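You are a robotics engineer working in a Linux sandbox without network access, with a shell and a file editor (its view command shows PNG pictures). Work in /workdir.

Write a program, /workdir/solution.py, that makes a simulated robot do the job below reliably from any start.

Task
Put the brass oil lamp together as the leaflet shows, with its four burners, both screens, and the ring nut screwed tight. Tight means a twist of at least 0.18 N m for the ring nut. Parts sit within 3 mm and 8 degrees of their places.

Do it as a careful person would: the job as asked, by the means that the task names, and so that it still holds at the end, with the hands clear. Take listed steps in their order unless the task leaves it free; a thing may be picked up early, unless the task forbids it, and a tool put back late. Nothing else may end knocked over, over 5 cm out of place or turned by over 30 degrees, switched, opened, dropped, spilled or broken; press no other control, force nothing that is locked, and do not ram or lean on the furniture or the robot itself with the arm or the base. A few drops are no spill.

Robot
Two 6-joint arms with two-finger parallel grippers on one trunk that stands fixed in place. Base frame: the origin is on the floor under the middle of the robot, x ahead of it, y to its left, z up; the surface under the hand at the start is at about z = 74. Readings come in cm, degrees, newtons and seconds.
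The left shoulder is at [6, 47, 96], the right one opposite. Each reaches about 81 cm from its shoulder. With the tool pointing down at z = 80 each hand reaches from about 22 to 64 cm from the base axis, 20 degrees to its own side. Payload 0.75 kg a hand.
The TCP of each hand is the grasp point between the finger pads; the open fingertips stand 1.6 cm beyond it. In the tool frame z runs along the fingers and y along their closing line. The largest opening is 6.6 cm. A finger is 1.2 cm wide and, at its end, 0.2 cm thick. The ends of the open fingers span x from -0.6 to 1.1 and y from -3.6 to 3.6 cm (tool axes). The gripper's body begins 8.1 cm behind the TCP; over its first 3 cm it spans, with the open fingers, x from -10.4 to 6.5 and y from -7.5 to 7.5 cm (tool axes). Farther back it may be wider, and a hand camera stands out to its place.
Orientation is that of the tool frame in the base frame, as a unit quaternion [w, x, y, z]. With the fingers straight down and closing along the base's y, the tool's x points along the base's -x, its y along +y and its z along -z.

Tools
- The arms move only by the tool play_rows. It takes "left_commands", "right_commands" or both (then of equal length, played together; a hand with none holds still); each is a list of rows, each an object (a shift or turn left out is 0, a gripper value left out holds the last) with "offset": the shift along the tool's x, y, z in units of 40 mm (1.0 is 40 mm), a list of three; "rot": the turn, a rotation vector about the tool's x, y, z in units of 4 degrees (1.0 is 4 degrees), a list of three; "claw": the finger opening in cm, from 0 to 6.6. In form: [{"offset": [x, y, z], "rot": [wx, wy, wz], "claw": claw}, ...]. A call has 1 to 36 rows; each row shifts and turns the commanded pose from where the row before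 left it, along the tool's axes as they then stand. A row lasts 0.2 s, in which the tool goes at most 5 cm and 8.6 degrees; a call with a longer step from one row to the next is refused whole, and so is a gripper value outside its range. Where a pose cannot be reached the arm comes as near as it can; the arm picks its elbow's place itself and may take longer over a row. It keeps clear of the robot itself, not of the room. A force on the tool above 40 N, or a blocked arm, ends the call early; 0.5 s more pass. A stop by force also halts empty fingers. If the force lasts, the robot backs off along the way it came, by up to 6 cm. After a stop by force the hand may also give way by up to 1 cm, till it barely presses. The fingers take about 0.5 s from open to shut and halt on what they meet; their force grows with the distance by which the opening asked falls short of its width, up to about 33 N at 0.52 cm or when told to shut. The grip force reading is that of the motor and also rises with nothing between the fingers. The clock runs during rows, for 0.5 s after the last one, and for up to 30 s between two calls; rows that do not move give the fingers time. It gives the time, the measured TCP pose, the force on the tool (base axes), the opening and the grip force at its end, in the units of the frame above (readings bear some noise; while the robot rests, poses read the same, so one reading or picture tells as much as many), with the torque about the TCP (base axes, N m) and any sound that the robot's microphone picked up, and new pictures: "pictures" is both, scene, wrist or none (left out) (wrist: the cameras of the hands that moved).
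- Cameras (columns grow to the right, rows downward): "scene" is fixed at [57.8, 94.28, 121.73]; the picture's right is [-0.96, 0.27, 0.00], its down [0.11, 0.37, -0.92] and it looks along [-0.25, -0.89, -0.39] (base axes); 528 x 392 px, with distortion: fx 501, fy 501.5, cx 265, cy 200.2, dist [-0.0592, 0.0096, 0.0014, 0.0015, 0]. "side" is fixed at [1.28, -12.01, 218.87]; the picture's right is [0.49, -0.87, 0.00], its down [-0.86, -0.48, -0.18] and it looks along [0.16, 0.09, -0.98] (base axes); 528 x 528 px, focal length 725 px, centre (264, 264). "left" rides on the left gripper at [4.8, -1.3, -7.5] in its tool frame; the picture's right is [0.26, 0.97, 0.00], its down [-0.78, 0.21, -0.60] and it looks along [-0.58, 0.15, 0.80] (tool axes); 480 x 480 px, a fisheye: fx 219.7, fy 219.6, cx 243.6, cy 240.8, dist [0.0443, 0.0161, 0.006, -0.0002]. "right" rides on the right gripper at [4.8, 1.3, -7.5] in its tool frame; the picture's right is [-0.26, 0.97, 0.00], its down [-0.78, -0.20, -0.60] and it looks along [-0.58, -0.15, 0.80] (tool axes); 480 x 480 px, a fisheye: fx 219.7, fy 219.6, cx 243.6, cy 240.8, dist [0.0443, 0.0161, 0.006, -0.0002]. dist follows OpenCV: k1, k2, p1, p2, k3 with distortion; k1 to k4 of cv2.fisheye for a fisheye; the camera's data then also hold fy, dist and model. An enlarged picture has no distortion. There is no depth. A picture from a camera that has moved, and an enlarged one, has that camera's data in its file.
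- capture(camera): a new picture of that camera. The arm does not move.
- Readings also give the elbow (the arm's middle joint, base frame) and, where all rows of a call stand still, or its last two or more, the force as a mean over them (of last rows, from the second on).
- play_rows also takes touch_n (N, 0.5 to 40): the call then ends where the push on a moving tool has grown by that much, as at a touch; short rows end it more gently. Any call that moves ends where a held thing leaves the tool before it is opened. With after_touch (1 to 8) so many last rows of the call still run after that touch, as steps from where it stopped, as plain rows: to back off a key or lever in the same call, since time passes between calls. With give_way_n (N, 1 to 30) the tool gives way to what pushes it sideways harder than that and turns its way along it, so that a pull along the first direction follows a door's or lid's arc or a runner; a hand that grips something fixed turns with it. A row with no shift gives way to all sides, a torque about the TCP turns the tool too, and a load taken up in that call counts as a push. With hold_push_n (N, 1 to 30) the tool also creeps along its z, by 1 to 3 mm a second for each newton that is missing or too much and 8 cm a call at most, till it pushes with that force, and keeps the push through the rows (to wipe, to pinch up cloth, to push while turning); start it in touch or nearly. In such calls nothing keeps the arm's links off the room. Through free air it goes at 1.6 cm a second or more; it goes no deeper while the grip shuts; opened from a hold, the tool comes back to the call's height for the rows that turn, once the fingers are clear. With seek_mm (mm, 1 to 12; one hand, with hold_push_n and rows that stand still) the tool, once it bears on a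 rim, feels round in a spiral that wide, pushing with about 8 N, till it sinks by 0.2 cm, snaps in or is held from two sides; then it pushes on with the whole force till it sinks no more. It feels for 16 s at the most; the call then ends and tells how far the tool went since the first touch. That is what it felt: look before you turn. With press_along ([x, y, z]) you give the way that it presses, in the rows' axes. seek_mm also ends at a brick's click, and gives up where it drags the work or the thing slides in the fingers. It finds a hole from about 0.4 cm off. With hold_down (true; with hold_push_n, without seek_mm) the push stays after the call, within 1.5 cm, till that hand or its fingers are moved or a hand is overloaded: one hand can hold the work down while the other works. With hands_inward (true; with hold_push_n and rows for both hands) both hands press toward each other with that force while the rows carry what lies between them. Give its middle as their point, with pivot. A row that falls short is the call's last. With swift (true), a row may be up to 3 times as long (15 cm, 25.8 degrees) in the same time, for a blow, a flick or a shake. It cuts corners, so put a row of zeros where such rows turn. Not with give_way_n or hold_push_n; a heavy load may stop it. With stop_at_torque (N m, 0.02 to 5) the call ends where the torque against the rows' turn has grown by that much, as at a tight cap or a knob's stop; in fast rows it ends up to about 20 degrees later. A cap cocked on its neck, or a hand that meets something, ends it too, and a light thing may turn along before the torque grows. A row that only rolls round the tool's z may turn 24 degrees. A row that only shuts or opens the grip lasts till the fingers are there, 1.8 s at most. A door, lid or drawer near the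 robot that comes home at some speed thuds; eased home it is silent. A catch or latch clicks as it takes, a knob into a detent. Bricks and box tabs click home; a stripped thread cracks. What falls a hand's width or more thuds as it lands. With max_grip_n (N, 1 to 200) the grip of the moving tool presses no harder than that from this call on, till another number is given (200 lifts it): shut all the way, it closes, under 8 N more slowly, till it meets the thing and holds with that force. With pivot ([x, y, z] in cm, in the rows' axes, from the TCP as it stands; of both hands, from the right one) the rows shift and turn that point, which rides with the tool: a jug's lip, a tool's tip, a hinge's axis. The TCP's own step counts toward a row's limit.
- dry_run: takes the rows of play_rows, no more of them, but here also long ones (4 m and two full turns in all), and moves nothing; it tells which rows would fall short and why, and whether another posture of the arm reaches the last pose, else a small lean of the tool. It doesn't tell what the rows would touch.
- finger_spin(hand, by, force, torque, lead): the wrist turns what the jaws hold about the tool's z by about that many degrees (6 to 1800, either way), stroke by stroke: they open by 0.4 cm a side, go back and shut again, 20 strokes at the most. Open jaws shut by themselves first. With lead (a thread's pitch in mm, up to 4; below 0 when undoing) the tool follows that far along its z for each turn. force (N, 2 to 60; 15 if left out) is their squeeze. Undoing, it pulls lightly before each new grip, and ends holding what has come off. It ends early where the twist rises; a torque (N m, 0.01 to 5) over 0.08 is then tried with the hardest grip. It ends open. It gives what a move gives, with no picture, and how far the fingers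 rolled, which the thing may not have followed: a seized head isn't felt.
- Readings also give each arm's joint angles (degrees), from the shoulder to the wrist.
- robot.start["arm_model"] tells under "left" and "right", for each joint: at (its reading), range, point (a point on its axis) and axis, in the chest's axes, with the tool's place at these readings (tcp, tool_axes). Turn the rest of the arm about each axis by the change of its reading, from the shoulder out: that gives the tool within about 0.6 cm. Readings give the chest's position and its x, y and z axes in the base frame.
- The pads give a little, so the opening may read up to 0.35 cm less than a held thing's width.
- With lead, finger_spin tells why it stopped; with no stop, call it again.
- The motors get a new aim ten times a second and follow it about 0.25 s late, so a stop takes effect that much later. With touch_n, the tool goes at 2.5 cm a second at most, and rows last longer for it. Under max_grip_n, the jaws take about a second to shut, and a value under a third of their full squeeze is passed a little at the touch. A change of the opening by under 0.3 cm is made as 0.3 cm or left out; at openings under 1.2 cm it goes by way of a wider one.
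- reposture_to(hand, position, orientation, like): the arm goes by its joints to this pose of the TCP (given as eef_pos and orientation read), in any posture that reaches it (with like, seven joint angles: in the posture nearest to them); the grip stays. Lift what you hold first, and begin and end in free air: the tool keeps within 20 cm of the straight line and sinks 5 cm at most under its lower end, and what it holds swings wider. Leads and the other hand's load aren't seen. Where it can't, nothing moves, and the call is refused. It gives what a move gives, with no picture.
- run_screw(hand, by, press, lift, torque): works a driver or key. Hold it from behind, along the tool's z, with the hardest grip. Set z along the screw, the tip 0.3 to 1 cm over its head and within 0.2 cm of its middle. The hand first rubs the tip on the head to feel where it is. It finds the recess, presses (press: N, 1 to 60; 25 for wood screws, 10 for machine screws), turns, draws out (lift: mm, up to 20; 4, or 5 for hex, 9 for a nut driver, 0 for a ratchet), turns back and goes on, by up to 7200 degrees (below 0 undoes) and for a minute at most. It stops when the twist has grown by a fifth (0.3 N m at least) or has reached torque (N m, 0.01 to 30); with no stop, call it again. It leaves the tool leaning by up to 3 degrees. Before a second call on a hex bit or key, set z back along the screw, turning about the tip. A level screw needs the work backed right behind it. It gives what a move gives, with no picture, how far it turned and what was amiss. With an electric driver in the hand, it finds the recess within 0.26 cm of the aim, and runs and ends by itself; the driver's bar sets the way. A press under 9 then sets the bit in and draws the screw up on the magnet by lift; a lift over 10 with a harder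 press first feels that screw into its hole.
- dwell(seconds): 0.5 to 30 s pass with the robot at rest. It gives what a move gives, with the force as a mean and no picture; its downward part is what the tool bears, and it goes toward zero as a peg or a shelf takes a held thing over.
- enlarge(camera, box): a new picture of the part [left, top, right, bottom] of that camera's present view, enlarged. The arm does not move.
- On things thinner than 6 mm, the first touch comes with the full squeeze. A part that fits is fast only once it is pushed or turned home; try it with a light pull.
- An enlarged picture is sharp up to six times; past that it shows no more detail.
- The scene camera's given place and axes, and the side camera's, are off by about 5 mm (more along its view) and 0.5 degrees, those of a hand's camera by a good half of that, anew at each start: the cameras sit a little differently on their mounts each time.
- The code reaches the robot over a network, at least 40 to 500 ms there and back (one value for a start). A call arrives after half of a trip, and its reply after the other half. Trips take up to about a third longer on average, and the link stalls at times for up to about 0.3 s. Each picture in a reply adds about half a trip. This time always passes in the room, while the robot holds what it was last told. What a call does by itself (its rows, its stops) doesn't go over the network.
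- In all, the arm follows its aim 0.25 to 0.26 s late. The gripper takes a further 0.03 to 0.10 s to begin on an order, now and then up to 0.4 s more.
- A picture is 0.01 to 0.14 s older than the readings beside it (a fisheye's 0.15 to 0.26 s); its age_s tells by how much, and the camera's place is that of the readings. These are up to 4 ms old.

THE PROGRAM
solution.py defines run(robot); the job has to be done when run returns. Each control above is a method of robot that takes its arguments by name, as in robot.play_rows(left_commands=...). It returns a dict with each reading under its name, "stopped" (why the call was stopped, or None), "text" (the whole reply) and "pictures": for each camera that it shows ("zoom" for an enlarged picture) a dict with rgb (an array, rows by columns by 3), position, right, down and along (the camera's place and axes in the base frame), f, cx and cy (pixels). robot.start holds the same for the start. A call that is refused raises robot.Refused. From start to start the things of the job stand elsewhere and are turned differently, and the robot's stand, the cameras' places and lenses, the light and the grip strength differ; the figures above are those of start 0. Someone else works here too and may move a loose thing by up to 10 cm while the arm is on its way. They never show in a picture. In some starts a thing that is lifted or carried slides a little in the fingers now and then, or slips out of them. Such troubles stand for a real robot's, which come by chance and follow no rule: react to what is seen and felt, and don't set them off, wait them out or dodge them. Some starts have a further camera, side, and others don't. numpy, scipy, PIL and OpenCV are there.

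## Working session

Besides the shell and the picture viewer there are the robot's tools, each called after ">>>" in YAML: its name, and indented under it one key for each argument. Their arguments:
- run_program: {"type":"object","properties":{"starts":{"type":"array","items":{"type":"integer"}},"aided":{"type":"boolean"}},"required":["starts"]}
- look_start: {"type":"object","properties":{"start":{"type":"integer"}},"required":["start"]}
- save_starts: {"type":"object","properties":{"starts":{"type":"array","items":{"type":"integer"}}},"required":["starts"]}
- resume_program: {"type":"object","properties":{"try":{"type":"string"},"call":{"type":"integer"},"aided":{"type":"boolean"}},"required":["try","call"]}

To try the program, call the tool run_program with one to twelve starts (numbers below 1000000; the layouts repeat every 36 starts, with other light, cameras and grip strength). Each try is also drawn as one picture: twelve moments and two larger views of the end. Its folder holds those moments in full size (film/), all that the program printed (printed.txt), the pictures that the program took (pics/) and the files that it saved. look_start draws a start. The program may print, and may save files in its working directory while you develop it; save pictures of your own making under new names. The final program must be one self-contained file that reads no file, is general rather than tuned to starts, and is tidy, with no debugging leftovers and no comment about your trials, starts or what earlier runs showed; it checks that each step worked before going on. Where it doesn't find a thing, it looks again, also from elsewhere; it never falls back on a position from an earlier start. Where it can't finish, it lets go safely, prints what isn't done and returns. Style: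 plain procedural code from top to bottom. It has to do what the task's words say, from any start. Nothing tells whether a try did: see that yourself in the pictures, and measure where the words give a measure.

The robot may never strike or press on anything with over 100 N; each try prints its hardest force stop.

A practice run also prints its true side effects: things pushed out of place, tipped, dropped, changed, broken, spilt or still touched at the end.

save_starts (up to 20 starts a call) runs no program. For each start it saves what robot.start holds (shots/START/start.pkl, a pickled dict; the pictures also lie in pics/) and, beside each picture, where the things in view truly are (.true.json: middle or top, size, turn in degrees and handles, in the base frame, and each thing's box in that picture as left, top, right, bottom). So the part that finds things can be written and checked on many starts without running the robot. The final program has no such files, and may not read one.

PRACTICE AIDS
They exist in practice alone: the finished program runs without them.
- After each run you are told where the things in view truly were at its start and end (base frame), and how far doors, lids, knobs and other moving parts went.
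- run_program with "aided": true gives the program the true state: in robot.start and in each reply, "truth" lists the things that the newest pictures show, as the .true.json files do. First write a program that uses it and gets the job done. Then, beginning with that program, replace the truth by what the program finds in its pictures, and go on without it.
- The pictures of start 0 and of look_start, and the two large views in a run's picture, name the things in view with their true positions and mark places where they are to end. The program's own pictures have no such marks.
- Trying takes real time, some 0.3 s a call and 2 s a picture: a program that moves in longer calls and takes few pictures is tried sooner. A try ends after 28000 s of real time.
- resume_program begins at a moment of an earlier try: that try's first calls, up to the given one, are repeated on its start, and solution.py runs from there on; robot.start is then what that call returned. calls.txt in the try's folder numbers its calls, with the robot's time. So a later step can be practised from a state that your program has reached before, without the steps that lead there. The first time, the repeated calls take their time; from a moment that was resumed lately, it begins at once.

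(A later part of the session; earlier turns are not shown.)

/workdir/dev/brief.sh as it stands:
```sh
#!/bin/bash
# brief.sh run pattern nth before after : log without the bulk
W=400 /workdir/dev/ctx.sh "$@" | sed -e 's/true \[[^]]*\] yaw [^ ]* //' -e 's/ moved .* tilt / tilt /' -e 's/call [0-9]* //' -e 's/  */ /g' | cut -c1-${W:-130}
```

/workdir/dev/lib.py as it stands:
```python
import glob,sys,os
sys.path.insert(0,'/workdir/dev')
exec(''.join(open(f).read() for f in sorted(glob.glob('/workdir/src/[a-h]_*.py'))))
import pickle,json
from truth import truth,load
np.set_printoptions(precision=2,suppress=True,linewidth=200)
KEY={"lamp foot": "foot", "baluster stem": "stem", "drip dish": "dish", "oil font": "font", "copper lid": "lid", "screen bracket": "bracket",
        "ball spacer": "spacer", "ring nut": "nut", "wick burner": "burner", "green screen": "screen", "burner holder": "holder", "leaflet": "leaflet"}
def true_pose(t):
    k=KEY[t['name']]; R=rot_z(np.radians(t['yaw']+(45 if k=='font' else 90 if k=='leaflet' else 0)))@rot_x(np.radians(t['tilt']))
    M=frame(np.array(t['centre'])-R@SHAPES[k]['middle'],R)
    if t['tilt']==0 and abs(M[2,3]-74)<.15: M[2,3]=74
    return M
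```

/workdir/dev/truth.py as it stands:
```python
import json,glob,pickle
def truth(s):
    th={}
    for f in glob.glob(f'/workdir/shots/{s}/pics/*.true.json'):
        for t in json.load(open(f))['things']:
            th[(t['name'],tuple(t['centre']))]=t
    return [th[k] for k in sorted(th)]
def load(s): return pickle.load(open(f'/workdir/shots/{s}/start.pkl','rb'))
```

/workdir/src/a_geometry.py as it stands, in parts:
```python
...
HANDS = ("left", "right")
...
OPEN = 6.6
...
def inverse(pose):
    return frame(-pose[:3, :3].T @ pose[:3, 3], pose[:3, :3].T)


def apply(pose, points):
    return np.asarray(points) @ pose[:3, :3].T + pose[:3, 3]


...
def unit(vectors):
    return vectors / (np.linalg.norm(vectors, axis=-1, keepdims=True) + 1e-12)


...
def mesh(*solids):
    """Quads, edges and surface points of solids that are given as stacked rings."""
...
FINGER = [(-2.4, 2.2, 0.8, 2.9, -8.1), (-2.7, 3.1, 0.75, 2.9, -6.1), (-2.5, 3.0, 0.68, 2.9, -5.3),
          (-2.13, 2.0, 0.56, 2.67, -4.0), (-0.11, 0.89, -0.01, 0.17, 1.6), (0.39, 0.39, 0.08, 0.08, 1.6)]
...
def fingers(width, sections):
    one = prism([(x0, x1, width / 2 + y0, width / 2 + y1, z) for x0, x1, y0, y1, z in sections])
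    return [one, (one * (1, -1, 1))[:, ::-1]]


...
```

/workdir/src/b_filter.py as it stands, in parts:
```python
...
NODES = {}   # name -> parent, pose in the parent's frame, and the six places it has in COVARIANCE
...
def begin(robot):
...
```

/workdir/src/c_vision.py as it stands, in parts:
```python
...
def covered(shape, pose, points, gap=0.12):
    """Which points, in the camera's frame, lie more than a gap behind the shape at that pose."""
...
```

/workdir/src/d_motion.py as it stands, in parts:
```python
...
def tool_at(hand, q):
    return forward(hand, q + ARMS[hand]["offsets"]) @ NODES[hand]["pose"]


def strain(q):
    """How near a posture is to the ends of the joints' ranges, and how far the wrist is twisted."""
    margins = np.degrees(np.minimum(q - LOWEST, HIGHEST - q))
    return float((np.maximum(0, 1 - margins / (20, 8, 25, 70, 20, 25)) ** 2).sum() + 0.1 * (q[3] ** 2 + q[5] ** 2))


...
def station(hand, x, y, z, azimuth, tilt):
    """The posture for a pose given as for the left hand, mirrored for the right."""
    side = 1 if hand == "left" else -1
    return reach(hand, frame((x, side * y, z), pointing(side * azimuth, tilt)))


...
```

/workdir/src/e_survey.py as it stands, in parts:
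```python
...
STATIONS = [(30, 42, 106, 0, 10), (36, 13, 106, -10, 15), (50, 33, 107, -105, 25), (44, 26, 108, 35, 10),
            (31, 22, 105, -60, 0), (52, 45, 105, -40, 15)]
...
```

View /workdir/dev/g.png

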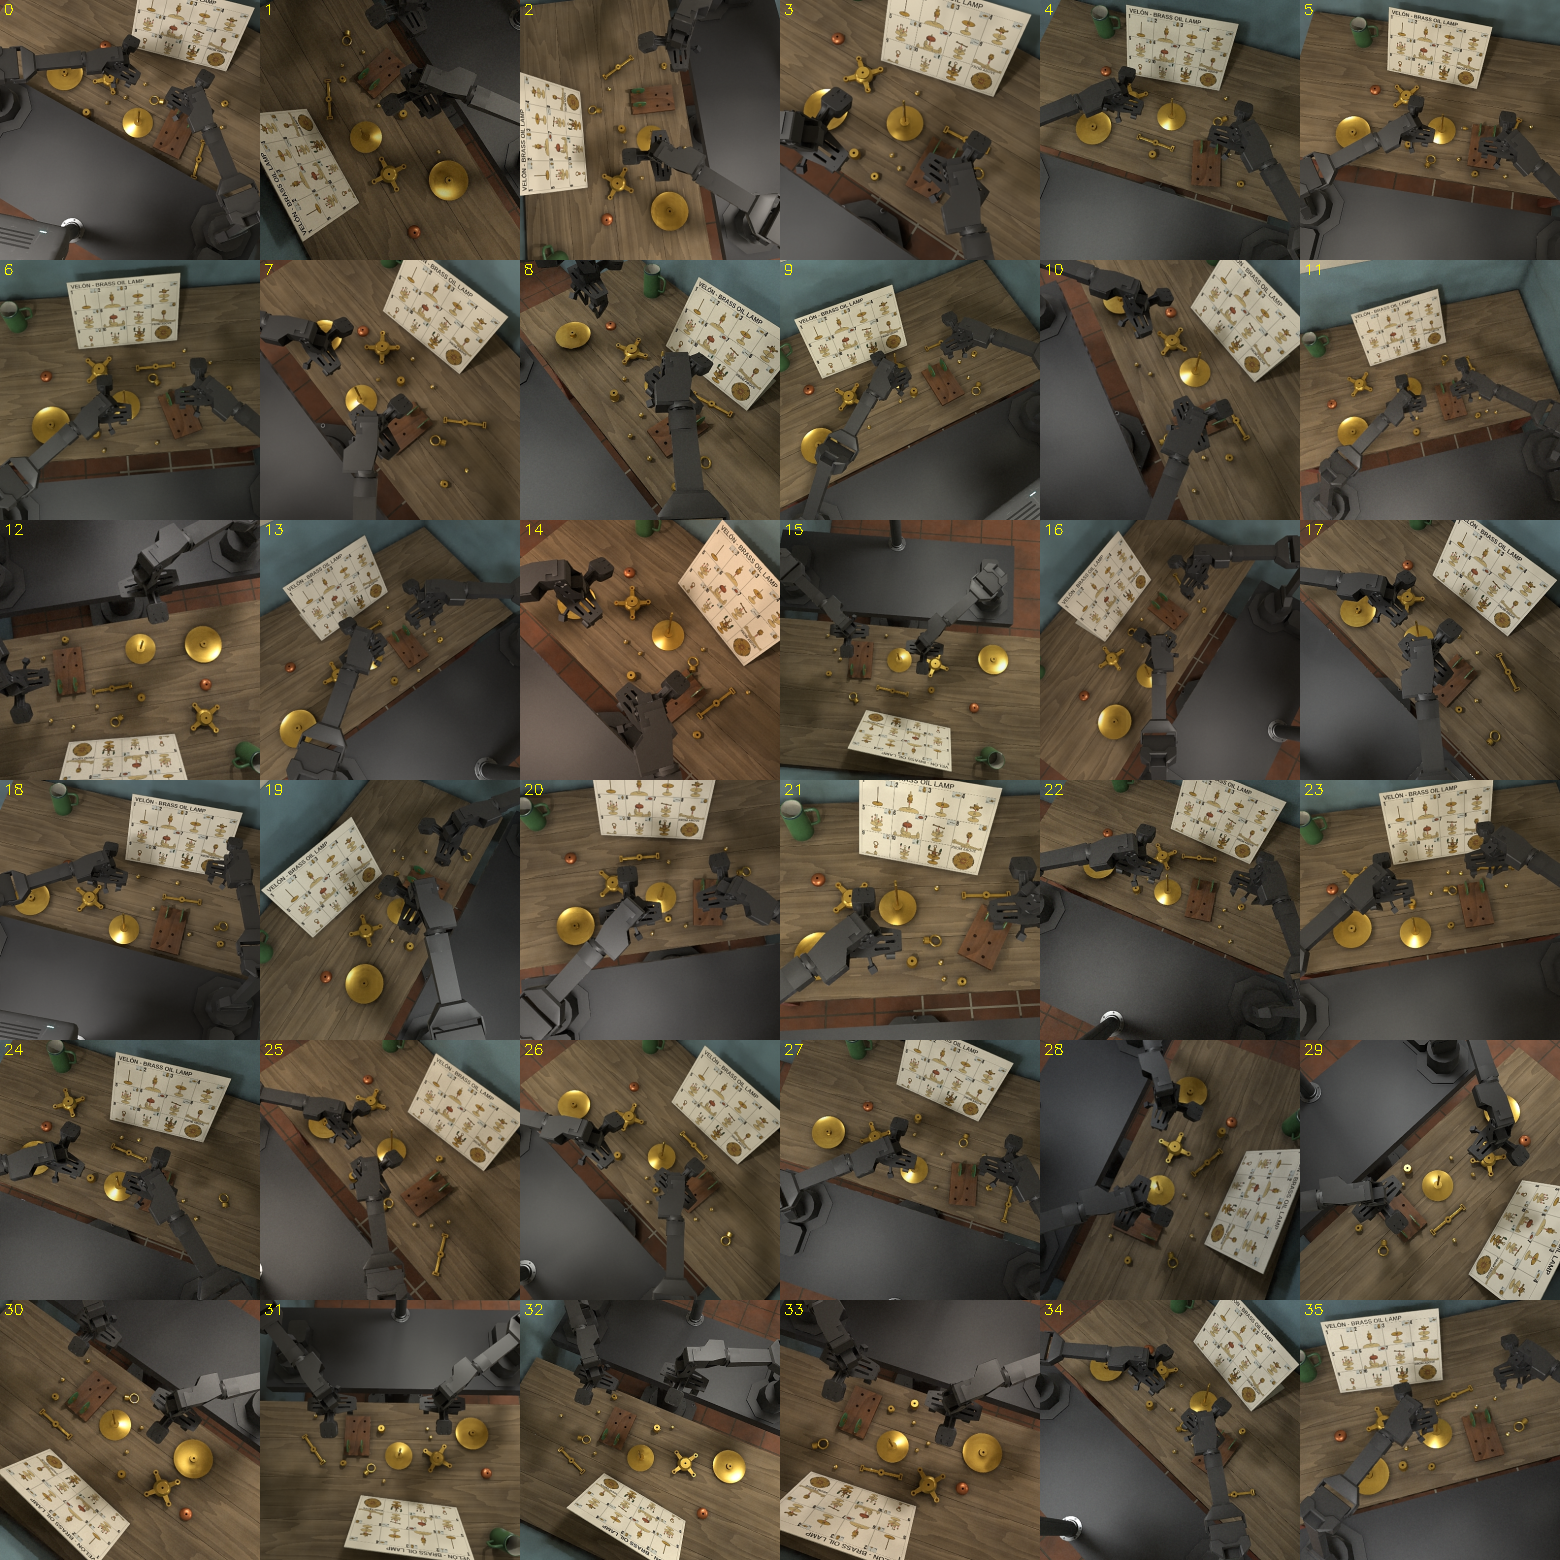

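```bash
cd /workdir; cat > dev/c1.py <<'E'
from lib import *
class R: pass
R.start=load(0); begin(R)
xs,ys=np.arange(20,72,3),np.arange(-54,58,3)
P=np.array([(x,y,75.5) for x in xs for y in ys],float)
F=mesh(*fingers(OPEN,FINGER))
def cov(hand,n):
    try: q=station(hand,*n)
    except Trouble: return None
    T=tool_at(hand,q); cam=T@NODES['camera '+hand]['pose']; v=inverse(cam)
    ok=np.ones(len(P),bool)
    for d in [(0,0,0),(2,0,0),(-2,0,0),(0,2,0),(0,-2,0)]:
        p=apply(v,P+d); ok&=(unit(p)[:,2]>0.62)&~covered(F,v@T,p)&(np.linalg.norm(p,axis=1)<58)
    return ok
def show(c):
    for i,x in list(enumerate(xs))[::-1]: print('%3d'%x,''.join(str(k) if k else '.' for k in c.reshape(len(xs),-1)[i][::-1]))
if __name__=='__main__':
    for k in (3,6):
        show(sum(cov(h,n).astype(int) for n in STATIONS[:k] for h in HANDS)); print()
E
cd dev; python c1.py
```

```text
 71 ...........22222222.22222222..........
 68 ..........1222222232322222222.........
 65 ..11111111122222222422222222111111111.
 62 11111122111222222224222222222112211111
 59 11111222222222222224222222222222221111
 56 11112222222233322223222333322222222111
 53 11122222122233344334334333322212222211
 50 11222222122344444334334444332212222211
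 47 11222222223444444434344444443222222221
 44 11122222233344444334334444433322222211
 41 11112222233333443334333443333322222111
 38 11111122233333323334333233333322211111
 35 11111111233333222232322223333321111111
 32 1111111112223222221.122222322211111111
 29 111111111121111111....1111112111111111
 26 111111111111111111....1111111111111111
 23 1111111...1111111.....1111111...111111
 20 ...........11111.......11111..........

 71 1112222211134443332.233344431112222211
 68 11222233322443333232323333443233322221
 65 12334444444433334324234333343444444332
 62 23334455444333334336334333335445544333
 59 33334555555433344346434433345555554333
 56 33335555555455543445443555545555555333
 53 13345555455555677656567665555545555433
 50 11445555455677767656567677565545555431
 47 12334555556777777756577777776555554332
 44 22233455566677677656567767766655443322
 41 22223444455555665556555665555544443222
 38 22222244455554545556555454555544422222
 35 22222233455544334454544334455543322222
 32 2222223334334333331.133333433433322222
 29 222222233232222221....2222223233222222
 26 222222212222222221....2222222221222222
 23 2222111.1122222221...122222221..111222
 20 .........1122222111.111222221.........
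```

```bash
cd /workdir/dev; cat > c2.py <<'E'
from c1 import *
import itertools
C={}
for n in itertools.product((26,30,34,38,44,50),(6,12,18,26,34,45),(106,),(-150,-120,-90,-60,-30,0,30),(-20,-10,0,10,25)):
    try: q=station('left',*n)
    except Trouble: continue
    if strain(q)>0.45: continue
    C[n]=sum(cov(h,n).astype(int) for h in HANDS)
print(len(C))
base=[(30, 42, 106, 0, 10), (36, 13, 106, -10, 15), (50, 33, 107, -105, 25)]
for n in base: C[n]=sum(cov(h,n).astype(int) for h in HANDS); print(n,strain(station('left',*n)))
def score(c): return (0.3**c).sum()
for keep in ([0,1,2],[0,2]):
    S=[base[k] for k in keep]
    while len(S)<7:
        c=sum(C[n] for n in S); n=min(C,key=lambda n:score(c+C[n])); S.append(n); print(n,strain(station('left',*n)))
        if len(S) in (3,4,7): show(c+C[n]); print()
E
python c2.py
```

```text
968
(30, 42, 106, 0, 10) 0.006023009135850853
(36, 13, 106, -10, 15) 0.06143503392386937
(50, 33, 107, -105, 25) 0.28958899060310406
(38, 26, 106, 0, -20) 0.17752568958858897
 71 ....111111133333222.222333331111111...
 68 ...111111123333322323223333331111111..
 65 ..222222222333332224222333332222222221
 62 11222233222333322224222233333223322221
 59 11122333333333322224222233333333332211
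 56 11123333333344422223222344433333333211
 53 11123333233344344334334334433323333211
 50 11222333233455444334334445443323333211
 47 11222333334555444434344445554333332221
 44 11122233344454444334335444544433322211
 41 11112233344443444446444443444433322111
 38 22211233344444324556554234444433321112
 35 22222222344444333454543334444432222222
 32 22222222233343333332333333433322222222
 29 22222222223222222222212222223222222222
 26 22222222222222222212112222222222222222
 23 2222222111222222211.112222222111222222
 20 111111111112222211...11222221111111111

(34, 34, 106, -90, -20) 0.10209966999127783
(44, 34, 106, -60, -20) 0.20103257410201666
(44, 26, 106, -60, -10) 0.05769846545450288
 71 22233333222445554432344555442223333222
 68 23343333223455554454544555544223333433
 65 23554444533455554456544555543354444554
 62 34555455533555544558554455554345544554
 59 34455556555555546658565555555556555544
 56 34456666555566756677766676655556666544
 53 34456666455577678788878667755546666544
 50 335556664557887887810878778776546666543
 47 335556666678887788810888778887666665553
 44 33355566677787777556548777877766655533
 41 33345566677765555568655555677766655433
 38 44434566676666435678765345666766654334
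 35 44444555676666544576754456666665554444
 32 44444555566565554454544555655655554444
 29 44444455556544444344424444446555544444
 26 34444444445554444434334444555444444444
 23 33444443224445444342434445444223444443
 20 12223333222344433324232344432223333222

(38, 26, 106, 0, -20) 0.17752568958858897
 71 ....111111122222111.111222221111111...
 68 ...1111111222222111.1112222221111111..
 65 ..222222222222221112111222222222222221
 62 11222222222222211112111122222222222221
 59 11122222222222211112111122222222222211
 56 11122222222222211112111122222222222211
 53 11112222122222122112112112222212222111
 50 11111222122233222112112223222212222111
 47 11111222223333222212122223333222221111
 44 11111122233332222112113222333322211111
 41 11111122233332222224222222333322211111
 38 22211222233333212334332123333322221112
 35 22222222233333222332332223333322222222
 32 22222222233332222232322222333322222222
 29 22222222223222222222212222223222222222
 26 22222222222222222212112222222222222222
 23 2222222111222222211.112222222111222222
 20 111111111112222211...11222221111111111

(50, 34, 106, -90, -20) 0.185423054389021
 71 1111222211122233222.222333221112222111
 68 11122222112233332222222333332112222211
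 65 11333333223333332224222333333223333332
 62 22333333333333322224222233333333333332
 59 22233333333333322234322233333333333322
 56 22233333333333322234322233333333333322
 53 22223333233333233234323223333323333222
 50 22222333233344333234323334333323333222
 47 22222333334444333334333334444333332222
 44 22222233344443333234324333444433322222
 41 22222233233443333346433333443323322222
 38 33322333233333323456543233333323332223
 35 23333333233333222444432223333323333333
 32 23333333333332222232322222333323333333
 29 22333333323222222222212222223233333332
 26 22233333322222222212112222222233333322
 23 2222333222222222211.112222222122333222
 20 111111222212222211...11222221222211111

(38, 26, 106, -30, -20) 0.3134849503442879
(38, 34, 106, -90, -20) 0.11604066060937179
(44, 26, 106, -150, -20) 0.3889884760802485
 71 22223334433444554442444555443345333222
 68 22233344434455554554554555554335433322
 65 22444555445555554668664555555446554443
 62 33445555555555556668666555555556555443
 59 43355555555555655688865566555556555533
 56 44355555555566655558645566665556555534
 53 44545555456666565456545556666546555454
 50 44554555566677655446445567666656555554
 47 44555556667777665456545667777666555554
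 44 45555566677776665456546666777766655555
 41 45555566566776655579755566776656655555
 38 566556654666665456910965456666645665556
 35 46666655456665445788865445666545566666
 32 46666555556665445576755445666545556666
 29 45666555435555556666646555555345555665
 26 45565555434444555678766554444345555555
 23 35545554334444444666654444444234555445
 20 14333344432444443334333444442334433334
```

```bash
cd /workdir; cat dev/ctx.sh; grep -n "TROUBLE\|STOPPED\|SOUND\|== work_on" runs/027_start11/log.txt | cut -c1-150; W=170 dev/brief.sh 027_start11 "TROUBLE" 1 75 12
```

```text
#!/bin/bash
# ctx.sh run pattern nth before after
f=/workdir/runs/$1/log.txt; n=$(grep -n "$2" $f | sed -n "${3:-1}p" | cut -d: -f1)
sed -n "$((n-${4:-20})),$((n+${5:-0}))p" $f | cut -c1-${W:-150}
1:   0.0 == work_on survey cpu 0
150: 113.3 == work_on foot cpu 32
184: 163.6 == work_on foot cpu 42
217: 209.5 == work_on foot cpu 59
242: 249.4 == work_on foot cpu 67
245: 249.4 == work_on stem cpu 70
391: 330.6 == work_on dish cpu 82
604: 446.6 == work_on font cpu 102
771: 522.4 == work_on burner 1 cpu 115
906: 583.0 == work_on burner 1 cpu 124
1010: 640.7 == work_on burner 2 cpu 133
1145: 706.7 == work_on burner 4 cpu 145
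1280: 777.8 == work_on lid cpu 156
1434: 847.9 == work_on bracket cpu 168
1578: 916.7 == work_on spacer cpu 180
1723: 981.8 == work_on nut cpu 193
1779:1028.8 < insert TROUBLE a pose is beyond the right arm
1780:1028.8 < move TROUBLE a pose is beyond the right arm
1781:1028.8 == TROUBLE a pose is beyond the right arm
1786:1036.7 < free_hand TROUBLE the nut can't be put down as it is held
1790:1039.7 < free_hand TROUBLE the nut can't be put down as it is held
1794:1042.7 < free_hand TROUBLE the nut can't be put down as it is held
1796:1042.7 == work_on nut cpu 201
1867:1150.0 < search TROUBLE not found: nut
1868:1150.0 < find_again TROUBLE not found: nut
1869:1150.0 < grasp TROUBLE not found: nut
1870:1150.0 < move TROUBLE not found: nut
1871:1150.0 == TROUBLE not found: nut
1879:1158.9 == work_on nut cpu 215
1945:1254.2 < search TROUBLE not found: nut
1946:1254.2 == TROUBLE not found: nut
 976.2 -> bracket at [34.46 5.63 89.55] tilt 0 err [-0.13 -0.17 0.1 ]
 976.2 fit f614 pic 354 right bracket: e0.74 f0.95 s0.6 n192
 976.2 -> bracket at [34.46 5.63 89.55] tilt 0 err [-0.13 -0.17 0.1 ]
 976.2 fit f615 pic 353 left foot: e0.82 f0.98 s0.9 n30
 976.2 -> foot at [34.46 5.58 74.01] tilt 0 err [-0.13 -0.22 0.06]
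 976.2 fit f616 pic 354 right foot: e0.70 f0.96 s1.4 n78
 976.2 -> foot at [34.46 5.58 74.01] tilt 0 err [-0.14 -0.22 0.06]
 976.2 compare spacer 0.032
 976.2 off spacer [-0.03 0.02 0.08] [0.04 0.18 0.04]
 976.2 > let_go right spacer
 979.5 jaws right 3.78 -> 3.78 0.0 [-1.1, -2.9, -0.4]
 981.8 move right [34.05 4.26 97.62] az 74 tilt 20 miss [-0.08 0.07 0.13] 0.3 F [8.6, 15.7, 1.4] w 3.78
 981.8 > confirm spacer
 981.8 fit f617 pic 355 left spacer: e0.73 f0.97 s0.9 n173
 981.8 -> spacer at [34.45 5.62 91.07] tilt 0 err [-0.15 -0.18 0.12]
 981.8 fit f618 pic 356 right spacer: e0.76 f0.98 s0.7 n183
 981.8 -> spacer at [34.45 5.59 91.06] tilt 0 err [-0.15 -0.21 0.11]
 981.8 off spacer [-0. 0. 0.09] [-0.08 0.15 0.09]
 981.8 STATE 16nut call 631
 981.8 == work_on nut cpu 193
 981.8 > move nut
 981.8 > grasp nut
 988.0 move left [ 29.89 41.83 106.16] az 1 tilt 10 miss [-0.08 -0.24 0.14] 0.3 F [2.6, -1.8, -5.1] w 6.55
 993.6 move right [ 65.22 -16.48 82.89] az 1 tilt 25 miss [-0.03 -0. 0.08] 0.1 F [-18.7, -10.6, 2.0] w 6.19
 993.6 fit f619 pic 357 right nut: e0.81 f0.96 s0.7 n315
 993.6 -> nut at [ 61.93 -14.73 75.43] tilt 101 err [-0.18 -0.02 -0.09]
 996.2 move right [ 65.42 -16.23 80.47] az 1 tilt 25 miss [0.11 0.05 0.19] 0.4 F [7.7, 4.8, 2.7] w 6.19
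 998.2 move right [ 65.04 -16.33 77.99] az 1 tilt 24 miss [-0.27 -0.05 -0.29] 0.3 F [4.8, 2.1, 2.4] w 6.19
 998.2 fit f620 pic 358 right nut: e0.78 f0.91 s0.6 n221
 998.2 -> nut at [ 61.94 -14.73 75.42] tilt 101 err [-0.17 -0.02 -0.1 ]
1000.3 move right [ 65.23 -16.24 76.48] az 0 tilt 24 miss [-0.1 0.04 -0.29] 0.7 F [-19.9, -11.0, 3.1] w 6.19
1000.3 fit f621 pic 359 right nut: e0.78 f0.92 s0.2 n240
1000.3 -> nut at [ 61.94 -14.73 75.42] tilt 101 err [-0.17 -0.02 -0.1 ]
1002.0 move right [ 65.4 -16.25 76.48] az 2 tilt 25 miss [0.08 0.03 0.31] 0.4 F [6.6, 4.7, -4.9] w 6.19
1003.3 move right [ 65.24 -16.34 75.77] az 2 tilt 25 miss [-0.08 -0.06 -0.05] 0.1 F [-18.4, -10.8, 4.8] w 6.19
1005.0 jaws right 0 -> 4.0 25.0 [15.3, 8.7, 5.3]
1007.6 move right [ 65.31 -16.26 80.14] az 2 tilt 26 miss [-0.15 0.09 0.38] 0.4 F [4.7, 2.2, -5.9] w 4.0
1007.6 fit f622 pic 360 right nut: e0.75 f0.90 s1.9 n240
1007.6 -> nut at [ 61.97 -14.66 79.82] tilt 101 err [-0.23 -0.04 0. ]
1019.5 move right [ 33.57 5.14 101.86] az 39 tilt 125 miss [-0.02 0.12 0.19] 0.2 F [-3.2, -8.8, 4.3] w 4.0
1019.5 fit f623 pic 361 right nut: e0.73 f0.69 s0.9 n265
1019.5 -> nut at [34.49 5.74 98.31] tilt 0 err [-0.1 -0.28 -0.08]
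1019.5 > insert right nut
1019.5 > watch left False
1023.8 move left [ 24.4 9.87 105.5 ] az -16 tilt 25 miss [ 0. 0.24 -0.16] 0.3 F [-2.6, 8.5, -3.0] w 6.55
1023.8 > check_lamp left
1023.8 fit f624 pic 362 left font: e0.66 f0.95 s1.5 n77
1023.8 -> font at [34.42 5.63 83.52] tilt 0 err [-0.18 -0.17 0.02]
1023.8 fit f625 pic 363 left spacer: e0.69 f0.98 s1.2 n79
1023.8 -> spacer at [34.44 5.61 91.05] tilt 0 err [-0.16 -0.19 0.1 ]
1023.8 fit f626 pic 364 left foot: e0.65 f0.99 s0.9 n61
1023.8 -> foot at [34.45 5.59 74.01] tilt 0 err [-0.15 -0.21 0.06]
1023.8 fit f627 pic 365 left nut: e0.81 f0.98 s1.0 n151
1023.8 -> nut at [34.48 5.88 98.42] tilt 0 err [-0.12 -0.15 0.03]
1023.8 fit f628 pic 366 right nut: e0.77 f0.78 s0.5 n332
1023.8 -> nut at [34.48 5.88 98.42] tilt 0 err [-0.12 -0.15 0.03]
1023.8 fit f629 pic 365 left spacer: e0.70 f0.98 s1.2 n86
1023.8 -> spacer at [34.43 5.61 91.04] tilt 0 err [-0.16 -0.19 0.09]
1023.8 fit f630 pic 366 right spacer: none
1023.8 fit f631 pic 365 left foot: none
1023.8 fit f632 pic 366 right foot: e0.67 f0.85 s1.3 n29
1023.8 -> foot at [34.44 5.58 74.01] tilt 0 err [-0.16 -0.22 0.06]
1023.8 compare nut 0.065
1028.8 move right [33.4 5. 99.9] az 40 tilt 124 miss [-0.11 0.02 -0.16] 0.4 F [0.7, 3.3, -0.1] w 4.0
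1028.8 fit f633 pic 367 left nut: e0.79 f0.97 s1.5 n188
1028.8 -> nut at [34.33 5.53 96.37] tilt 1 err [-0.07 -0.25 0.08]
1028.8 fit f634 pic 368 right nut: e0.75 f0.75 s0.6 n324
1028.8 -> nut at [34.33 5.53 96.37] tilt 1 err [-0.07 -0.26 0.07]
1028.8 fit f635 pic 367 left spacer: e0.71 f0.96 s0.8 n43
1028.8 -> spacer at [34.43 5.61 91.04] tilt 0 err [-0.17 -0.19 0.09]
1028.8 fit f636 pic 368 right spacer: e0.57 f0.78 s1.2 n191
1028.8 -> spacer at [34.42 5.61 91.04] tilt 0 err [-0.17 -0.19 0.09]
1028.8 fit f637 pic 367 left foot: none
1028.8 fit f638 pic 368 right foot: e0.49 f0.22 s1.1 n22 BAD
1028.8 compare nut inf
1028.8 < insert TROUBLE a pose is beyond the right arm
1028.8 < move TROUBLE a pose is beyond the right arm
1028.8 == TROUBLE a pose is beyond the right arm
1028.8 > free_hand right
1032.0 move right [ 33.46 4.97 100.65] az 39 tilt 125 miss [0.04 0.01 0.22] 0.4 F [2.0, 4.4, -8.2] w 4.0
1032.0 > take_command right
1036.7 move left [ 29.55 41.97 105.95] az -1 tilt 10 miss [-0.38 -0.1 -0.04] 0.4 F [6.6, -2.6, 1.9] w 6.55
1036.7 < free_hand TROUBLE the nut can't be put down as it is held
1036.7 > free_hand right
1038.7 move right [ 33.47 5.03 101.43] az 39 tilt 125 miss [0.02 0.07 0.14] 0.1 F [2.7, 6.2, -8.5] w 4.0
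1038.7 > take_command right
1039.7 < free_hand TROUBLE the nut can't be put down as it is held
1039.7 > free_hand right
```

```bash
cd /workdir; grep -n "== TROUBLE\|STOPPED\|SOUND\|== work_on" runs/027_start12/log.txt | cut -c1-170; W=150 dev/brief.sh 027_start12 "TROUBLE" 1 30 12
```

```text
1:   0.0 == work_on survey cpu 0
170: 138.2 == work_on foot cpu 35
195: 190.9 == work_on foot cpu 52
198: 190.9 == work_on stem cpu 55
240: 234.8 == TROUBLE the lamp has been moved
256: 264.5 == work_on foot cpu 63
280: 306.5 == work_on foot cpu 74
283: 306.5 == work_on stem cpu 77
429: 399.0 == work_on dish cpu 92
616: 492.7 == work_on font cpu 105
633: 521.5 STOPPED stopped in row 9 (left hand): the arm was blocked; the commanded pose is now the measured one
636: 521.5 == TROUBLE the arm was stopped: stopped in row 9 (left hand): the arm was blocked; the commanded pose is now the measured one
638: 523.8 STOPPED stopped in row 8 (left hand): the force on the tool passed its limit at 40 N (the readings are from after the stop); the commanded pose is now the meas
642: 526.1 STOPPED stopped in row 8 (left hand): the arm was blocked; the commanded pose is now the measured one
646: 528.3 STOPPED stopped in row 7 (left hand): the force on the tool passed its limit at 40 N (the readings are from after the stop); the commanded pose is now the meas
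650: 528.3 == work_on font cpu 110
663: 535.9 == work_on font cpu 116
683: 565.4 STOPPED stopped in row 6 (left hand): the arm was blocked; the commanded pose is now the measured one
686: 565.4 == TROUBLE the arm was stopped: stopped in row 6 (left hand): the arm was blocked; the commanded pose is now the measured one
701: 583.2 == work_on font cpu 122
906: 661.0 == work_on burner 1 cpu 138
1010: 720.6 == work_on burner 1 cpu 147
1114: 785.2 == work_on burner 1 cpu 157
1218: 846.2 == work_on burner 1 cpu 167
1580: 988.7 == TROUBLE the burner 1 can't be lined up
1596:1016.7 == work_on burner 1 cpu 201
1730:1078.1 == work_on lid cpu 210
1885:1149.2 == work_on bracket cpu 221
2026:1216.9 == work_on spacer cpu 232
2169:1288.9 == work_on nut cpu 245
2174:1288.9 == TROUBLE no hand can take the nut
2182:1298.5 == work_on nut cpu 246
2187:1298.5 == TROUBLE no hand can take the nut
2195:1306.8 == work_on nut cpu 248
2200:1306.8 == TROUBLE no hand can take the nut
2208:1314.8 == work_on nut cpu 249
2213:1314.8 == TROUBLE no hand can take the nut
2221:1323.1 == work_on nut cpu 250
2226:1323.1 == TROUBLE no hand can take the nut
 209.3 -> stem at [58.23 0.51 73.98] tilt 0 err [ 0.03 -0.29 0.03]
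 211.5 move left [58.06 1.25 77.75] az -75 tilt 55 miss [ 0.01 0.08 -0.08] 0.1 F [-13.5, 9.3, 6.5] w 5.6
 211.5 fit f082 pic 90 left stem: e0.71 f0.82 s0.6 n219
 211.5 -> stem at [58.21 0.5 73.98] tilt 0 err [ 0.01 -0.3 0.03]
 213.6 move left [58.07 1.19 77.18] az -75 tilt 55 miss [ 0.04 0.04 -0.05] 0.1 F [-14.0, 8.8, 6.2] w 5.6
 214.8 move left [58.04 1.2 76.88] az -75 tilt 55 miss [0.01 0.05 0. ] 0.1 F [-12.8, 9.1, 6.2] w 5.6
 216.0 jaws left 0 -> 3.54 21.1 [-14.9, 9.7, 6.5]
 218.8 move left [58.15 1.13 81.07] az -75 tilt 55 miss [-0.02 -0.04 0.15] 0.2 F [17.1, -10.7, -9.4] w 3.54
 218.8 fit f083 pic 91 left stem: e0.66 f0.80 s0.2 n230
 218.8 -> stem at [58.34 0.46 78.14] tilt 0 err [ 0.13 -0.24 -0.01]
 228.8 move left [ 34.09 -6.66 101.19] az 1 tilt 55 miss [0.1 0.07 0.18] 0.1 F [-4.6, 17.1, -3.9] w 3.54
 228.8 fit f084 pic 92 left stem: e0.67 f0.77 s0.5 n256
 228.8 -> stem at [34.77 -6.65 98.25] tilt 0 err [-0.03 -0.06 0.1 ]
 228.8 > insert left stem
 228.8 > watch right False
 234.8 move right [ 38.32 -14.83 100.47] az 105 tilt 40 miss [ 0.01 0.02 -0.03] 0.3 F [-9.9, -6.4, -1.7] w 6.6
 234.8 > check_lamp right
 234.8 fit f085 pic 93 right foot: e0.08 f0.13 s4.1 n323 BAD
 234.8 fit f086 pic 94 left foot: e0.19 f0.71 s4.0 n173 BAD
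 234.8 fit f087 pic 95 right foot: e0.09 f0.12 s2.3 n170 BAD
 234.8 fit f088 pic 95 right foot: e0.16 f0.46 s6.9 n164 BAD
 234.8 fit f089 pic 95 right foot: e0.81 f0.99 s4.3 n163
 234.8 fit f090 pic 96 left foot: e0.26 f0.74 s3.5 n101 BAD
 234.8 fit f091 pic 96 left foot: e0.39 f0.73 s4.6 n134 BAD
 234.8 fit f092 pic 96 left foot: e0.30 f0.64 s5.7 n167 BAD
 234.8 > find_again right foot
 234.8 > lose foot
 234.8 > scan right
 234.8 fit f093 pic 98 right foot guess: e0.77 f0.99 s0.4 n208
 234.8 > search
 234.8 < check_lamp TROUBLE the lamp has been moved
 234.8 < insert TROUBLE the lamp has been moved
 234.8 < move TROUBLE the lamp has been moved
 234.8 == TROUBLE the lamp has been moved
 234.8 > free_hand left
 241.8 move left [ 33.77 -5.37 105.28] az 1 tilt 55 miss [-0.01 -0.02 0.06] 0.2 F [0.8, -1.5, -8.1] w 3.54
 241.8 > take_command left
 248.0 move right [ 30.09 -41.87 105.86] az -1 tilt 10 miss [ 0.1 0.13 -0.12] 0.4 F [8.1, 3.1, 3.4] w 6.6
 255.1 move left [ 29.51 -14.39 80.99] az -115 tilt 55 miss [-0.07 -0.01 0.05] 0.4 F [0.7, -0.2, 1.6] w 3.54
 255.1 > set_down left stem
 257.3 move left [ 29.58 -14.44 79.1 ] az -115 tilt 55 miss [-0. -0.06 0.16] 0.2 F [-7.6, 10.2, 3.7] w 3.54
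 259.3 move left [ 29.58 -14.42 77.8 ] az -115 tilt 55 miss [ 0. -0.04 0.06] 0.1 F [-7.5, 13.5, 4.3] w 3.54
 260.9 move left [ 29.61 -14.36 76.95] az -115 tilt 55 miss [0.03 0.02 0.01] 0.1 F [-6.5, 12.3, 5.3] w 3.54
```

```bash
cd /workdir; sed -n '170,200p;256,284p' runs/027_start12/log.txt | cut -c1-190; echo; sed -n '616,702p' runs/027_start12/log.txt | cut -c1-170
```

```text
 138.2 == work_on foot cpu 35
 138.2 site (array([33.7, -7.5, 74. ]), []) foot [38.85  3.73 74.01]
 138.2 > slide_foot
 138.2 > grasp foot
 165.0   move right call 111 [ 29.96 -41.92 105.83] az -0 tilt 10 miss [-0.    0.09 -0.1 ] 0.1 F [7.5, 3.9, 4.7] w 6.6
 170.4   move left call 112 [32.47  3.82 85.5 ] az -0 tilt 55 miss [0.04 0.07 0.01] 0.3 F [0.6, -2.0, 3.5] w 2.8
 170.4   fit f076 pic 84 left foot: e0.80 f0.95 s1.1 n194
 170.4      -> foot at [38.91  3.63 74.02] moved [ 0.06 -0.11  0.  ] [-0. -0. -0.] true [38.8, 3.8, 84.5] yaw 42.0 tilt 0 err [ 0.1  -0.17  0.07]
 173.0   move left call 114 [34.52  3.62 84.06] az 0 tilt 55 miss [-0.02 -0.01 -0.  ] 0.3 F [-4.0, 9.5, 3.6] w 2.8
 175.0   move left call 115 [36.2   3.72 82.87] az 0 tilt 55 miss [ 0.02  0.09 -0.03] 0.3 F [-3.2, 9.4, 3.5] w 2.8
 175.0   fit f077 pic 85 left foot: e0.80 f0.93 s0.9 n332
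 175.0      -> foot at [38.86  3.62 74.02] moved [-0.05 -0.01  0.  ] [0.   0.01 0.  ] true [38.8, 3.8, 84.5] yaw 42.0 tilt 0 err [ 0.05 -0.18  0.07]
 177.3   move left call 117 [37.35  3.61 81.99] az 0 tilt 55 miss [-0.01 -0.02 -0.07] 0.3 F [-5.0, 9.9, 4.2] w 2.8
 177.3   fit f078 pic 86 left foot: e0.78 f0.92 s0.5 n349
 177.3      -> foot at [38.86  3.6  74.02] moved [-0.   -0.02  0.  ] [ 0.  0. -0.] true [38.8, 3.8, 84.5] yaw 42.0 tilt 0 err [ 0.05 -0.2   0.07]
 179.3   move left call 119 [37.88  3.44 81.71] az -1 tilt 55 miss [ 0.04 -0.16  0.01] 0.7 F [-1.3, 2.0, 2.9] w 2.8
 180.6   move left call 120 [38.15  3.67 81.51] az -0 tilt 55 miss [0.02 0.07 0.01] 0.4 F [-4.4, 10.1, 3.9] w 2.8
 181.8   jaws left 0 -> 0.72 20.8 [-3.6, 8.4, 3.0]
 187.4   move left call 122 [34.01 -6.75 81.58] az 2 tilt 55 miss [ 1.02  0.74 -0.  ] 2.0 F [-1.6, 24.7, 5.2] w 0.7
 187.4 > let_go left foot
 188.7   jaws left 1.78 -> 1.86 1.0 [-1.6, 6.0, 3.4]
 190.9   move left call 124 [30.03 -7.47 84.08] az 0 tilt 55 miss [ 0.1  -0.14  0.29] 0.3 F [3.0, -17.9, -5.4] w 1.8
 190.9   fit f079 pic 87 left foot: e0.79 f0.93 s0.6 n293
 190.9      -> foot at [34.7  -6.73 74.  ] moved [-0.06 -0.01  0.  ] [-0.  0. -0.] true [34.8, -6.6, 84.5] yaw 43.0 tilt 0 err [-0.1  -0.13  0.05]
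 190.9 STATE 03foot call 125
 190.9 == work_on foot cpu 52
 190.9 site (array([34.7 , -6.73, 74.  ]), []) foot [34.7  -6.73 74.  ]
 190.9 STATE 04stem call 125
 190.9 == work_on stem cpu 55
 190.9 > move stem
 190.9 > grasp stem
 264.5 == work_on foot cpu 63
 264.5 site (array([33.7, -6. , 74. ]), []) foot [43.31 -4.93 74.  ]
 264.5 > slide_foot
 264.5 > grasp foot
 286.6   move left call 158 [36.85 -4.92 85.49] az -0 tilt 55 miss [-0.04 -0.    0.04] 0.2 F [1.1, -3.0, 2.7] w 2.74
 286.6   fit f095 pic 100 left foot: e0.79 f0.95 s0.7 n194
 286.6      -> foot at [43.41 -4.77 74.  ] moved [0.11 0.16 0.  ] [-0.01 -0.   -0.  ] true [43.4, -4.6, 84.5] yaw 43.0 tilt 0 err [ 0.01 -0.16  0.05]
 289.2   move left call 160 [39.07 -4.74 84.02] az 0 tilt 55 miss [ 0.02  0.02 -0.02] 0.3 F [-5.5, 13.8, 3.4] w 2.74
 291.0   move left call 161 [40.67 -4.83 82.85] az 0 tilt 55 miss [-0.02 -0.06 -0.04] 0.3 F [-6.6, 14.7, 4.0] w 2.74
 291.0   fit f096 pic 101 left foot: e0.79 f0.92 s0.9 n332
 291.0      -> foot at [43.36 -4.79 74.  ] moved [-0.06 -0.03  0.  ] [0.01 0.01 0.  ] true [43.4, -4.6, 84.5] yaw 43.0 tilt 0 err [-0.04 -0.19  0.05]
 293.3   move left call 163 [41.9  -4.74 81.98] az -0 tilt 55 miss [ 0.04  0.05 -0.06] 0.2 F [-7.0, 13.8, 5.5] w 2.74
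 293.3   fit f097 pic 102 left foot: e0.78 f0.90 s0.7 n351
 293.3      -> foot at [43.36 -4.78 74.  ] moved [-0.    0.01  0.  ] [0. 0. 0.] true [43.4, -4.6, 84.5] yaw 43.0 tilt 0 err [-0.04 -0.18  0.05]
 295.3   move left call 165 [42.33 -4.88 81.7 ] az -0 tilt 55 miss [-0.02 -0.11  0.02] 0.1 F [-6.2, 15.6, 3.0] w 2.74
 296.5   move left call 166 [42.65 -4.72 81.57] az 0 tilt 55 miss [0.01 0.06 0.08] 0.2 F [-7.3, 14.2, 3.2] w 2.74
 297.8   jaws left 0 -> 0.72 21.0 [-1.7, -4.1, 4.5]
 302.7   move left call 168 [34.13 -5.54 81.58] az 1 tilt 55 miss [ 1.08  0.46 -0.02] 1.0 F [9.1, -12.2, -10.0] w 0.7
 302.7 > let_go left foot
 304.3   jaws left 1.78 -> 1.8 0.0 [-0.4, 6.4, 0.4]
 306.5   move left call 170 [30.9  -5.73 84.18] az 1 tilt 55 miss [ 0.08 -0.13  0.29] 0.5 F [4.4, -15.7, -5.4] w 1.8
 306.5   fit f098 pic 103 left foot: e0.79 f0.93 s0.5 n304
 306.5      -> foot at [34.78 -5.54 74.  ] moved [-0.02 -0.02  0.  ] [0. 0. 0.] true [34.9, -5.4, 84.5] yaw 43.0 tilt 0 err [-0.12 -0.14  0.05]
 306.5 STATE 06foot call 171
 306.5 == work_on foot cpu 74
 306.5 site (array([34.78, -5.54, 74.  ]), []) foot [34.78 -5.54 74.  ]
 306.5 STATE 07stem call 171
 306.5 == work_on stem cpu 77
 306.5 > move stem

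 492.7 == work_on font cpu 105
 492.7 > move font
 492.7 > grasp font
 502.5   move right call 281 [ 30.18 -41.8  105.91] az -1 tilt 10 miss [0.2  0.18 0.  ] 0.2 F [2.4, 2.7, -4.2] w 6.6
 507.1   move left call 282 [69.81 23.74 86.19] az -15 tilt 35 miss [-0.05 -0.19  0.01] 0.4 F [-17.0, 5.7, 1.2] w 6.42
 507.1   fit f228 pic 165 left font: e0.77 f0.99 s0.4 n197
 507.1      -> font at [70.06 23.8  74.  ] moved [-0.06 -0.01 -0.  ] [ 0.   -0.    0.14] true [69.8, 24.2, 76.1] yaw 76.0 tilt 0 err [ 0.26 -0.4  -0.  ]
 509.7   move left call 284 [69.85 23.85 83.71] az -15 tilt 35 miss [ 0.09 -0.03  0.09] 0.3 F [2.1, -0.2, 3.3] w 6.42
 511.7   move left call 285 [69.74 23.95 81.61] az -15 tilt 35 miss [-0.01  0.07 -0.01] 0.2 F [1.1, 0.4, 2.9] w 6.42
 511.7   fit f229 pic 166 left font: e0.80 f0.99 s0.5 n302
 511.7      -> font at [70.04 23.8  74.  ] moved [-0.01  0.   -0.  ] [ 0.    0.   -0.04] true [69.8, 24.2, 76.1] yaw 76.0 tilt 0 err [ 0.24 -0.4  -0.  ]
 514.1   move left call 287 [69.7  23.88 80.01] az -15 tilt 35 miss [-0.04  0.   -0.11] 0.3 F [-1.4, 0.5, 3.7] w 6.42
 514.1   fit f230 pic 167 left font: e0.79 f0.99 s0.4 n151
 514.1      -> font at [70.05 23.79 74.  ] moved [ 0.01 -0.01  0.  ] [ 0.   -0.    0.01] true [69.8, 24.2, 76.1] yaw 76.0 tilt 0 err [ 0.25 -0.41 -0.  ]
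 515.9   move left call 289 [69.66 23.85 79.52] az -15 tilt 35 miss [-0.09 -0.03 -0.01] 0.2 F [-2.0, 0.8, 3.5] w 6.42
 517.1   move left call 290 [69.75 23.9  79.17] az -15 tilt 35 miss [-0.    0.03 -0.  ] 0.2 F [-16.2, 6.0, 4.7] w 6.42
 518.8   jaws left 0 -> 4.38 21.1 [-12.4, 5.0, 4.1]
 521.5 STOPPED stopped in row 9 (left hand): the arm was blocked; the commanded pose is now the measured one
 521.5   move left call 292 [69.22 24.14 79.18] az -14 tilt 33 miss [-0.5   0.19 -4.02] 2.4 F [13.6, -5.2, 2.1] w 4.38
 521.5 < move TROUBLE the arm was stopped: stopped in row 9 (left hand): the arm was blocked; the commanded pose is now the measured one
 521.5 == TROUBLE the arm was stopped: stopped in row 9 (left hand): the arm was blocked; the commanded pose is now the measured one
 521.5 > free_hand left
 523.8 STOPPED stopped in row 8 (left hand): the force on the tool passed its limit at 40 N (the readings are from after the stop); the commanded pose is now the measured
 523.8   move left call 293 [68.91 24.31 79.19] az -13 tilt 32 miss [-0.2   0.05 -4.01] 1.3 F [2.0, -1.1, -1.6] w 4.38
 523.8 < free_hand TROUBLE the arm was stopped: stopped in row 8 (left hand): the force on the tool passed its limit at 40 N (the readings are from after the stop); the c
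 523.8 > free_hand left
 526.1 STOPPED stopped in row 8 (left hand): the arm was blocked; the commanded pose is now the measured one
 526.1   move left call 294 [68.62 24.51 79.2 ] az -13 tilt 30 miss [-0.17  0.08 -4.  ] 1.2 F [0.5, -0.9, -0.2] w 4.38
 526.1 < free_hand TROUBLE the arm was stopped: stopped in row 8 (left hand): the arm was blocked; the commanded pose is now the measured one
 526.1 > free_hand left
 528.3 STOPPED stopped in row 7 (left hand): the force on the tool passed its limit at 40 N (the readings are from after the stop); the commanded pose is now the measured
 528.3   move left call 295 [68.37 24.63 79.21] az -12 tilt 30 miss [-0.11 -0.01 -4.  ] 0.9 F [3.4, -1.0, -1.2] w 4.38
 528.3 < free_hand TROUBLE the arm was stopped: stopped in row 7 (left hand): the force on the tool passed its limit at 40 N (the readings are from after the stop); the c
 528.3 STATE 10font call 295
 528.3 == work_on font cpu 110
 528.3 > move font
 528.3 > grasp font
 535.9   move left call 296 [69.04 24.47 89.44] az -43 tilt 34 miss [ 0.67 -0.3   3.31] 4.0 F [6.4, -1.9, -3.9] w 6.38
 535.9   fit f231 pic 168 left font: e0.10 f0.13 s3.6 n177 BAD
 535.9 > find_again left font
 535.9 > lose font
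 535.9 > scan left
 535.9   fit f232 pic 170 left nut: e0.76 f0.93 s1.5 n113
 535.9      -> nut at [64.05 -8.21 75.43] moved [ 0.01  0.02 -0.01] [ 0.06  0.2  -0.07] true [65.8, -10.3, 74.9] yaw 34.0 tilt 101 err [-0.17 -0.41 -0.03]
 535.9   fit f233 pic 171 left font guess: e0.77 f0.98 s0.7 n263
 535.9 > search
 535.9 STATE 11font call 300
 535.9 == work_on font cpu 116
 535.9 > move font
 535.9 > grasp font
 545.6   move left call 301 [68.52 24.67 87.76] az -15 tilt 37 miss [ 0.34 -0.06  1.69] 2.1 F [19.7, -6.6, -1.6] w 6.38
 545.6   fit f234 pic 172 left font: e0.76 f0.98 s0.3 n183
 545.6      -> font at [68.54 24.64 74.  ] moved [0.07 0.01 0.  ] [-0.   -0.   -0.16] true [68.3, 25.0, 76.1] yaw 76.0 tilt 0 err [ 0.24 -0.36 -0.  ]
 548.7   move left call 303 [68.52 24.55 85.02] az -16 tilt 36 miss [ 0.28 -0.17  1.4 ] 1.5 F [-0.1, 0.0, 3.9] w 6.38
 550.9   move left call 304 [68.41 24.61 82.01] az -15 tilt 36 miss [ 0.17 -0.12  0.39] 0.7 F [-9.6, 3.9, 2.2] w 6.38
 550.9   fit f235 pic 173 left font: e0.79 f0.99 s0.7 n212
 550.9      -> font at [68.54 24.62 74.  ] moved [-0.   -0.02 -0.  ] [-0.   -0.    0.09] true [68.3, 25.0, 76.1] yaw 76.0 tilt 0 err [ 0.24 -0.38 -0.  ]
 553.3   move left call 306 [68.38 24.72 80.55] az -15 tilt 35 miss [0.14 0.02 0.43] 0.3 F [-4.1, 1.9, 3.0] w 6.38
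 553.3   fit f236 pic 174 left font: e0.80 f0.99 s0.2 n150
 553.3      -> font at [68.54 24.62 74.  ] moved [ 0. -0. -0.] [-0.   -0.    0.01] true [68.3, 25.0, 76.1] yaw 76.0 tilt 0 err [ 0.24 -0.38 -0.  ]
 555.5   move left call 308 [68.36 24.69 79.76] az -15 tilt 35 miss [ 0.13 -0.01  0.24] 0.3 F [-1.5, -0.2, 3.6] w 6.38
 556.9   move left call 309 [68.33 24.67 79.47] az -15 tilt 35 miss [ 0.09 -0.03  0.3 ] 0.4 F [4.4, -1.3, 3.5] w 6.38
 558.1   move left call 310 [68.3  24.69 79.28] az -15 tilt 35 miss [ 0.06 -0.01  0.11] 0.3 F [-8.4, 2.8, 2.3] w 6.38
 559.8   jaws left 0 -> 4.38 20.9 [-7.0, 2.3, 4.6]
 562.7   move left call 312 [68.66 24.66 83.65] az -15 tilt 36 miss [ 0.32 -0.11  0.39] 0.9 F [-0.5, 0.0, -11.0] w 4.38
 562.7   fit f237 pic 175 left font: e0.80 f0.99 s0.3 n138
 562.7      -> font at [68.98 24.56 78.38] moved [ 0.02 -0.   -0.02] [-0.09 -0.19 -0.33] true [68.6, 25.0, 80.5] yaw 77.0 tilt 1 err [ 0.35 -0.43 -0.02]
 565.4 STOPPED stopped in row 6 (left hand): the arm was blocked; the commanded pose is now the measured one
 565.4   move left call 314 [68.18 24.92 84.77] az -14 tilt 33 miss [ 33.47  30.18 -18.61] 45.2 F [6.6, -2.2, -0.9] w 4.38
 565.4 < move TROUBLE the arm was stopped: stopped in row 6 (left hand): the arm was blocked; the commanded pose is now the measured one
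 565.4 == TROUBLE the arm was stopped: stopped in row 6 (left hand): the arm was blocked; the commanded pose is now the measured one
 565.4 > free_hand left
 568.2   move left call 315 [68.15 25.   86.24] az -14 tilt 31 miss [-0.05  0.01 -2.54] 2.0 F [20.6, -6.4, -18.9] w 4.38
 568.2 > take_command left
 573.5   move left call 317 [46.57 13.35 83.24] az -6 tilt 35 miss [ 0.15 -0.15 -0.03] 0.2 F [9.6, -10.8, -8.8] w 4.38
 573.5 > set_down left font
 575.7   move left call 318 [46.4  13.47 81.32] az -6 tilt 35 miss [-0.01 -0.04  0.04] 0.3 F [0.9, -0.8, 0.1] w 4.38
 577.8   move left call 319 [46.35 13.47 80.12] az -6 tilt 35 miss [-0.06 -0.04  0.04] 0.3 F [-1.7, 1.7, 0.3] w 4.38
 579.4   move left call 320 [46.4  13.44 79.41] az -6 tilt 35 miss [-0.01 -0.06  0.13] 0.2 F [1.4, -1.3, -0.4] w 4.38
 579.4 > let_go left font
 581.0   jaws left 5.4 -> 5.38 0.1 [1.2, -2.7, 0.6]
 583.2   move left call 322 [44.12 13.75 82.69] az -6 tilt 35 miss [0.04 0.02 0.05] 0.4 F [7.3, -7.2, -6.0] w 5.38
 583.2   fit f238 pic 176 left font: e0.81 f0.99 s0.3 n182
 583.2      -> font at [46.58 13.44 74.  ] moved [-0.07 -0.04  0.  ] [-0.    0.    0.09] true [46.4, 13.7, 76.1] yaw 86.0 tilt 0 err [ 0.18 -0.26  0.  ]
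 583.2 STATE 12font call 323
 583.2 == work_on font cpu 122
 583.2 > move font
```

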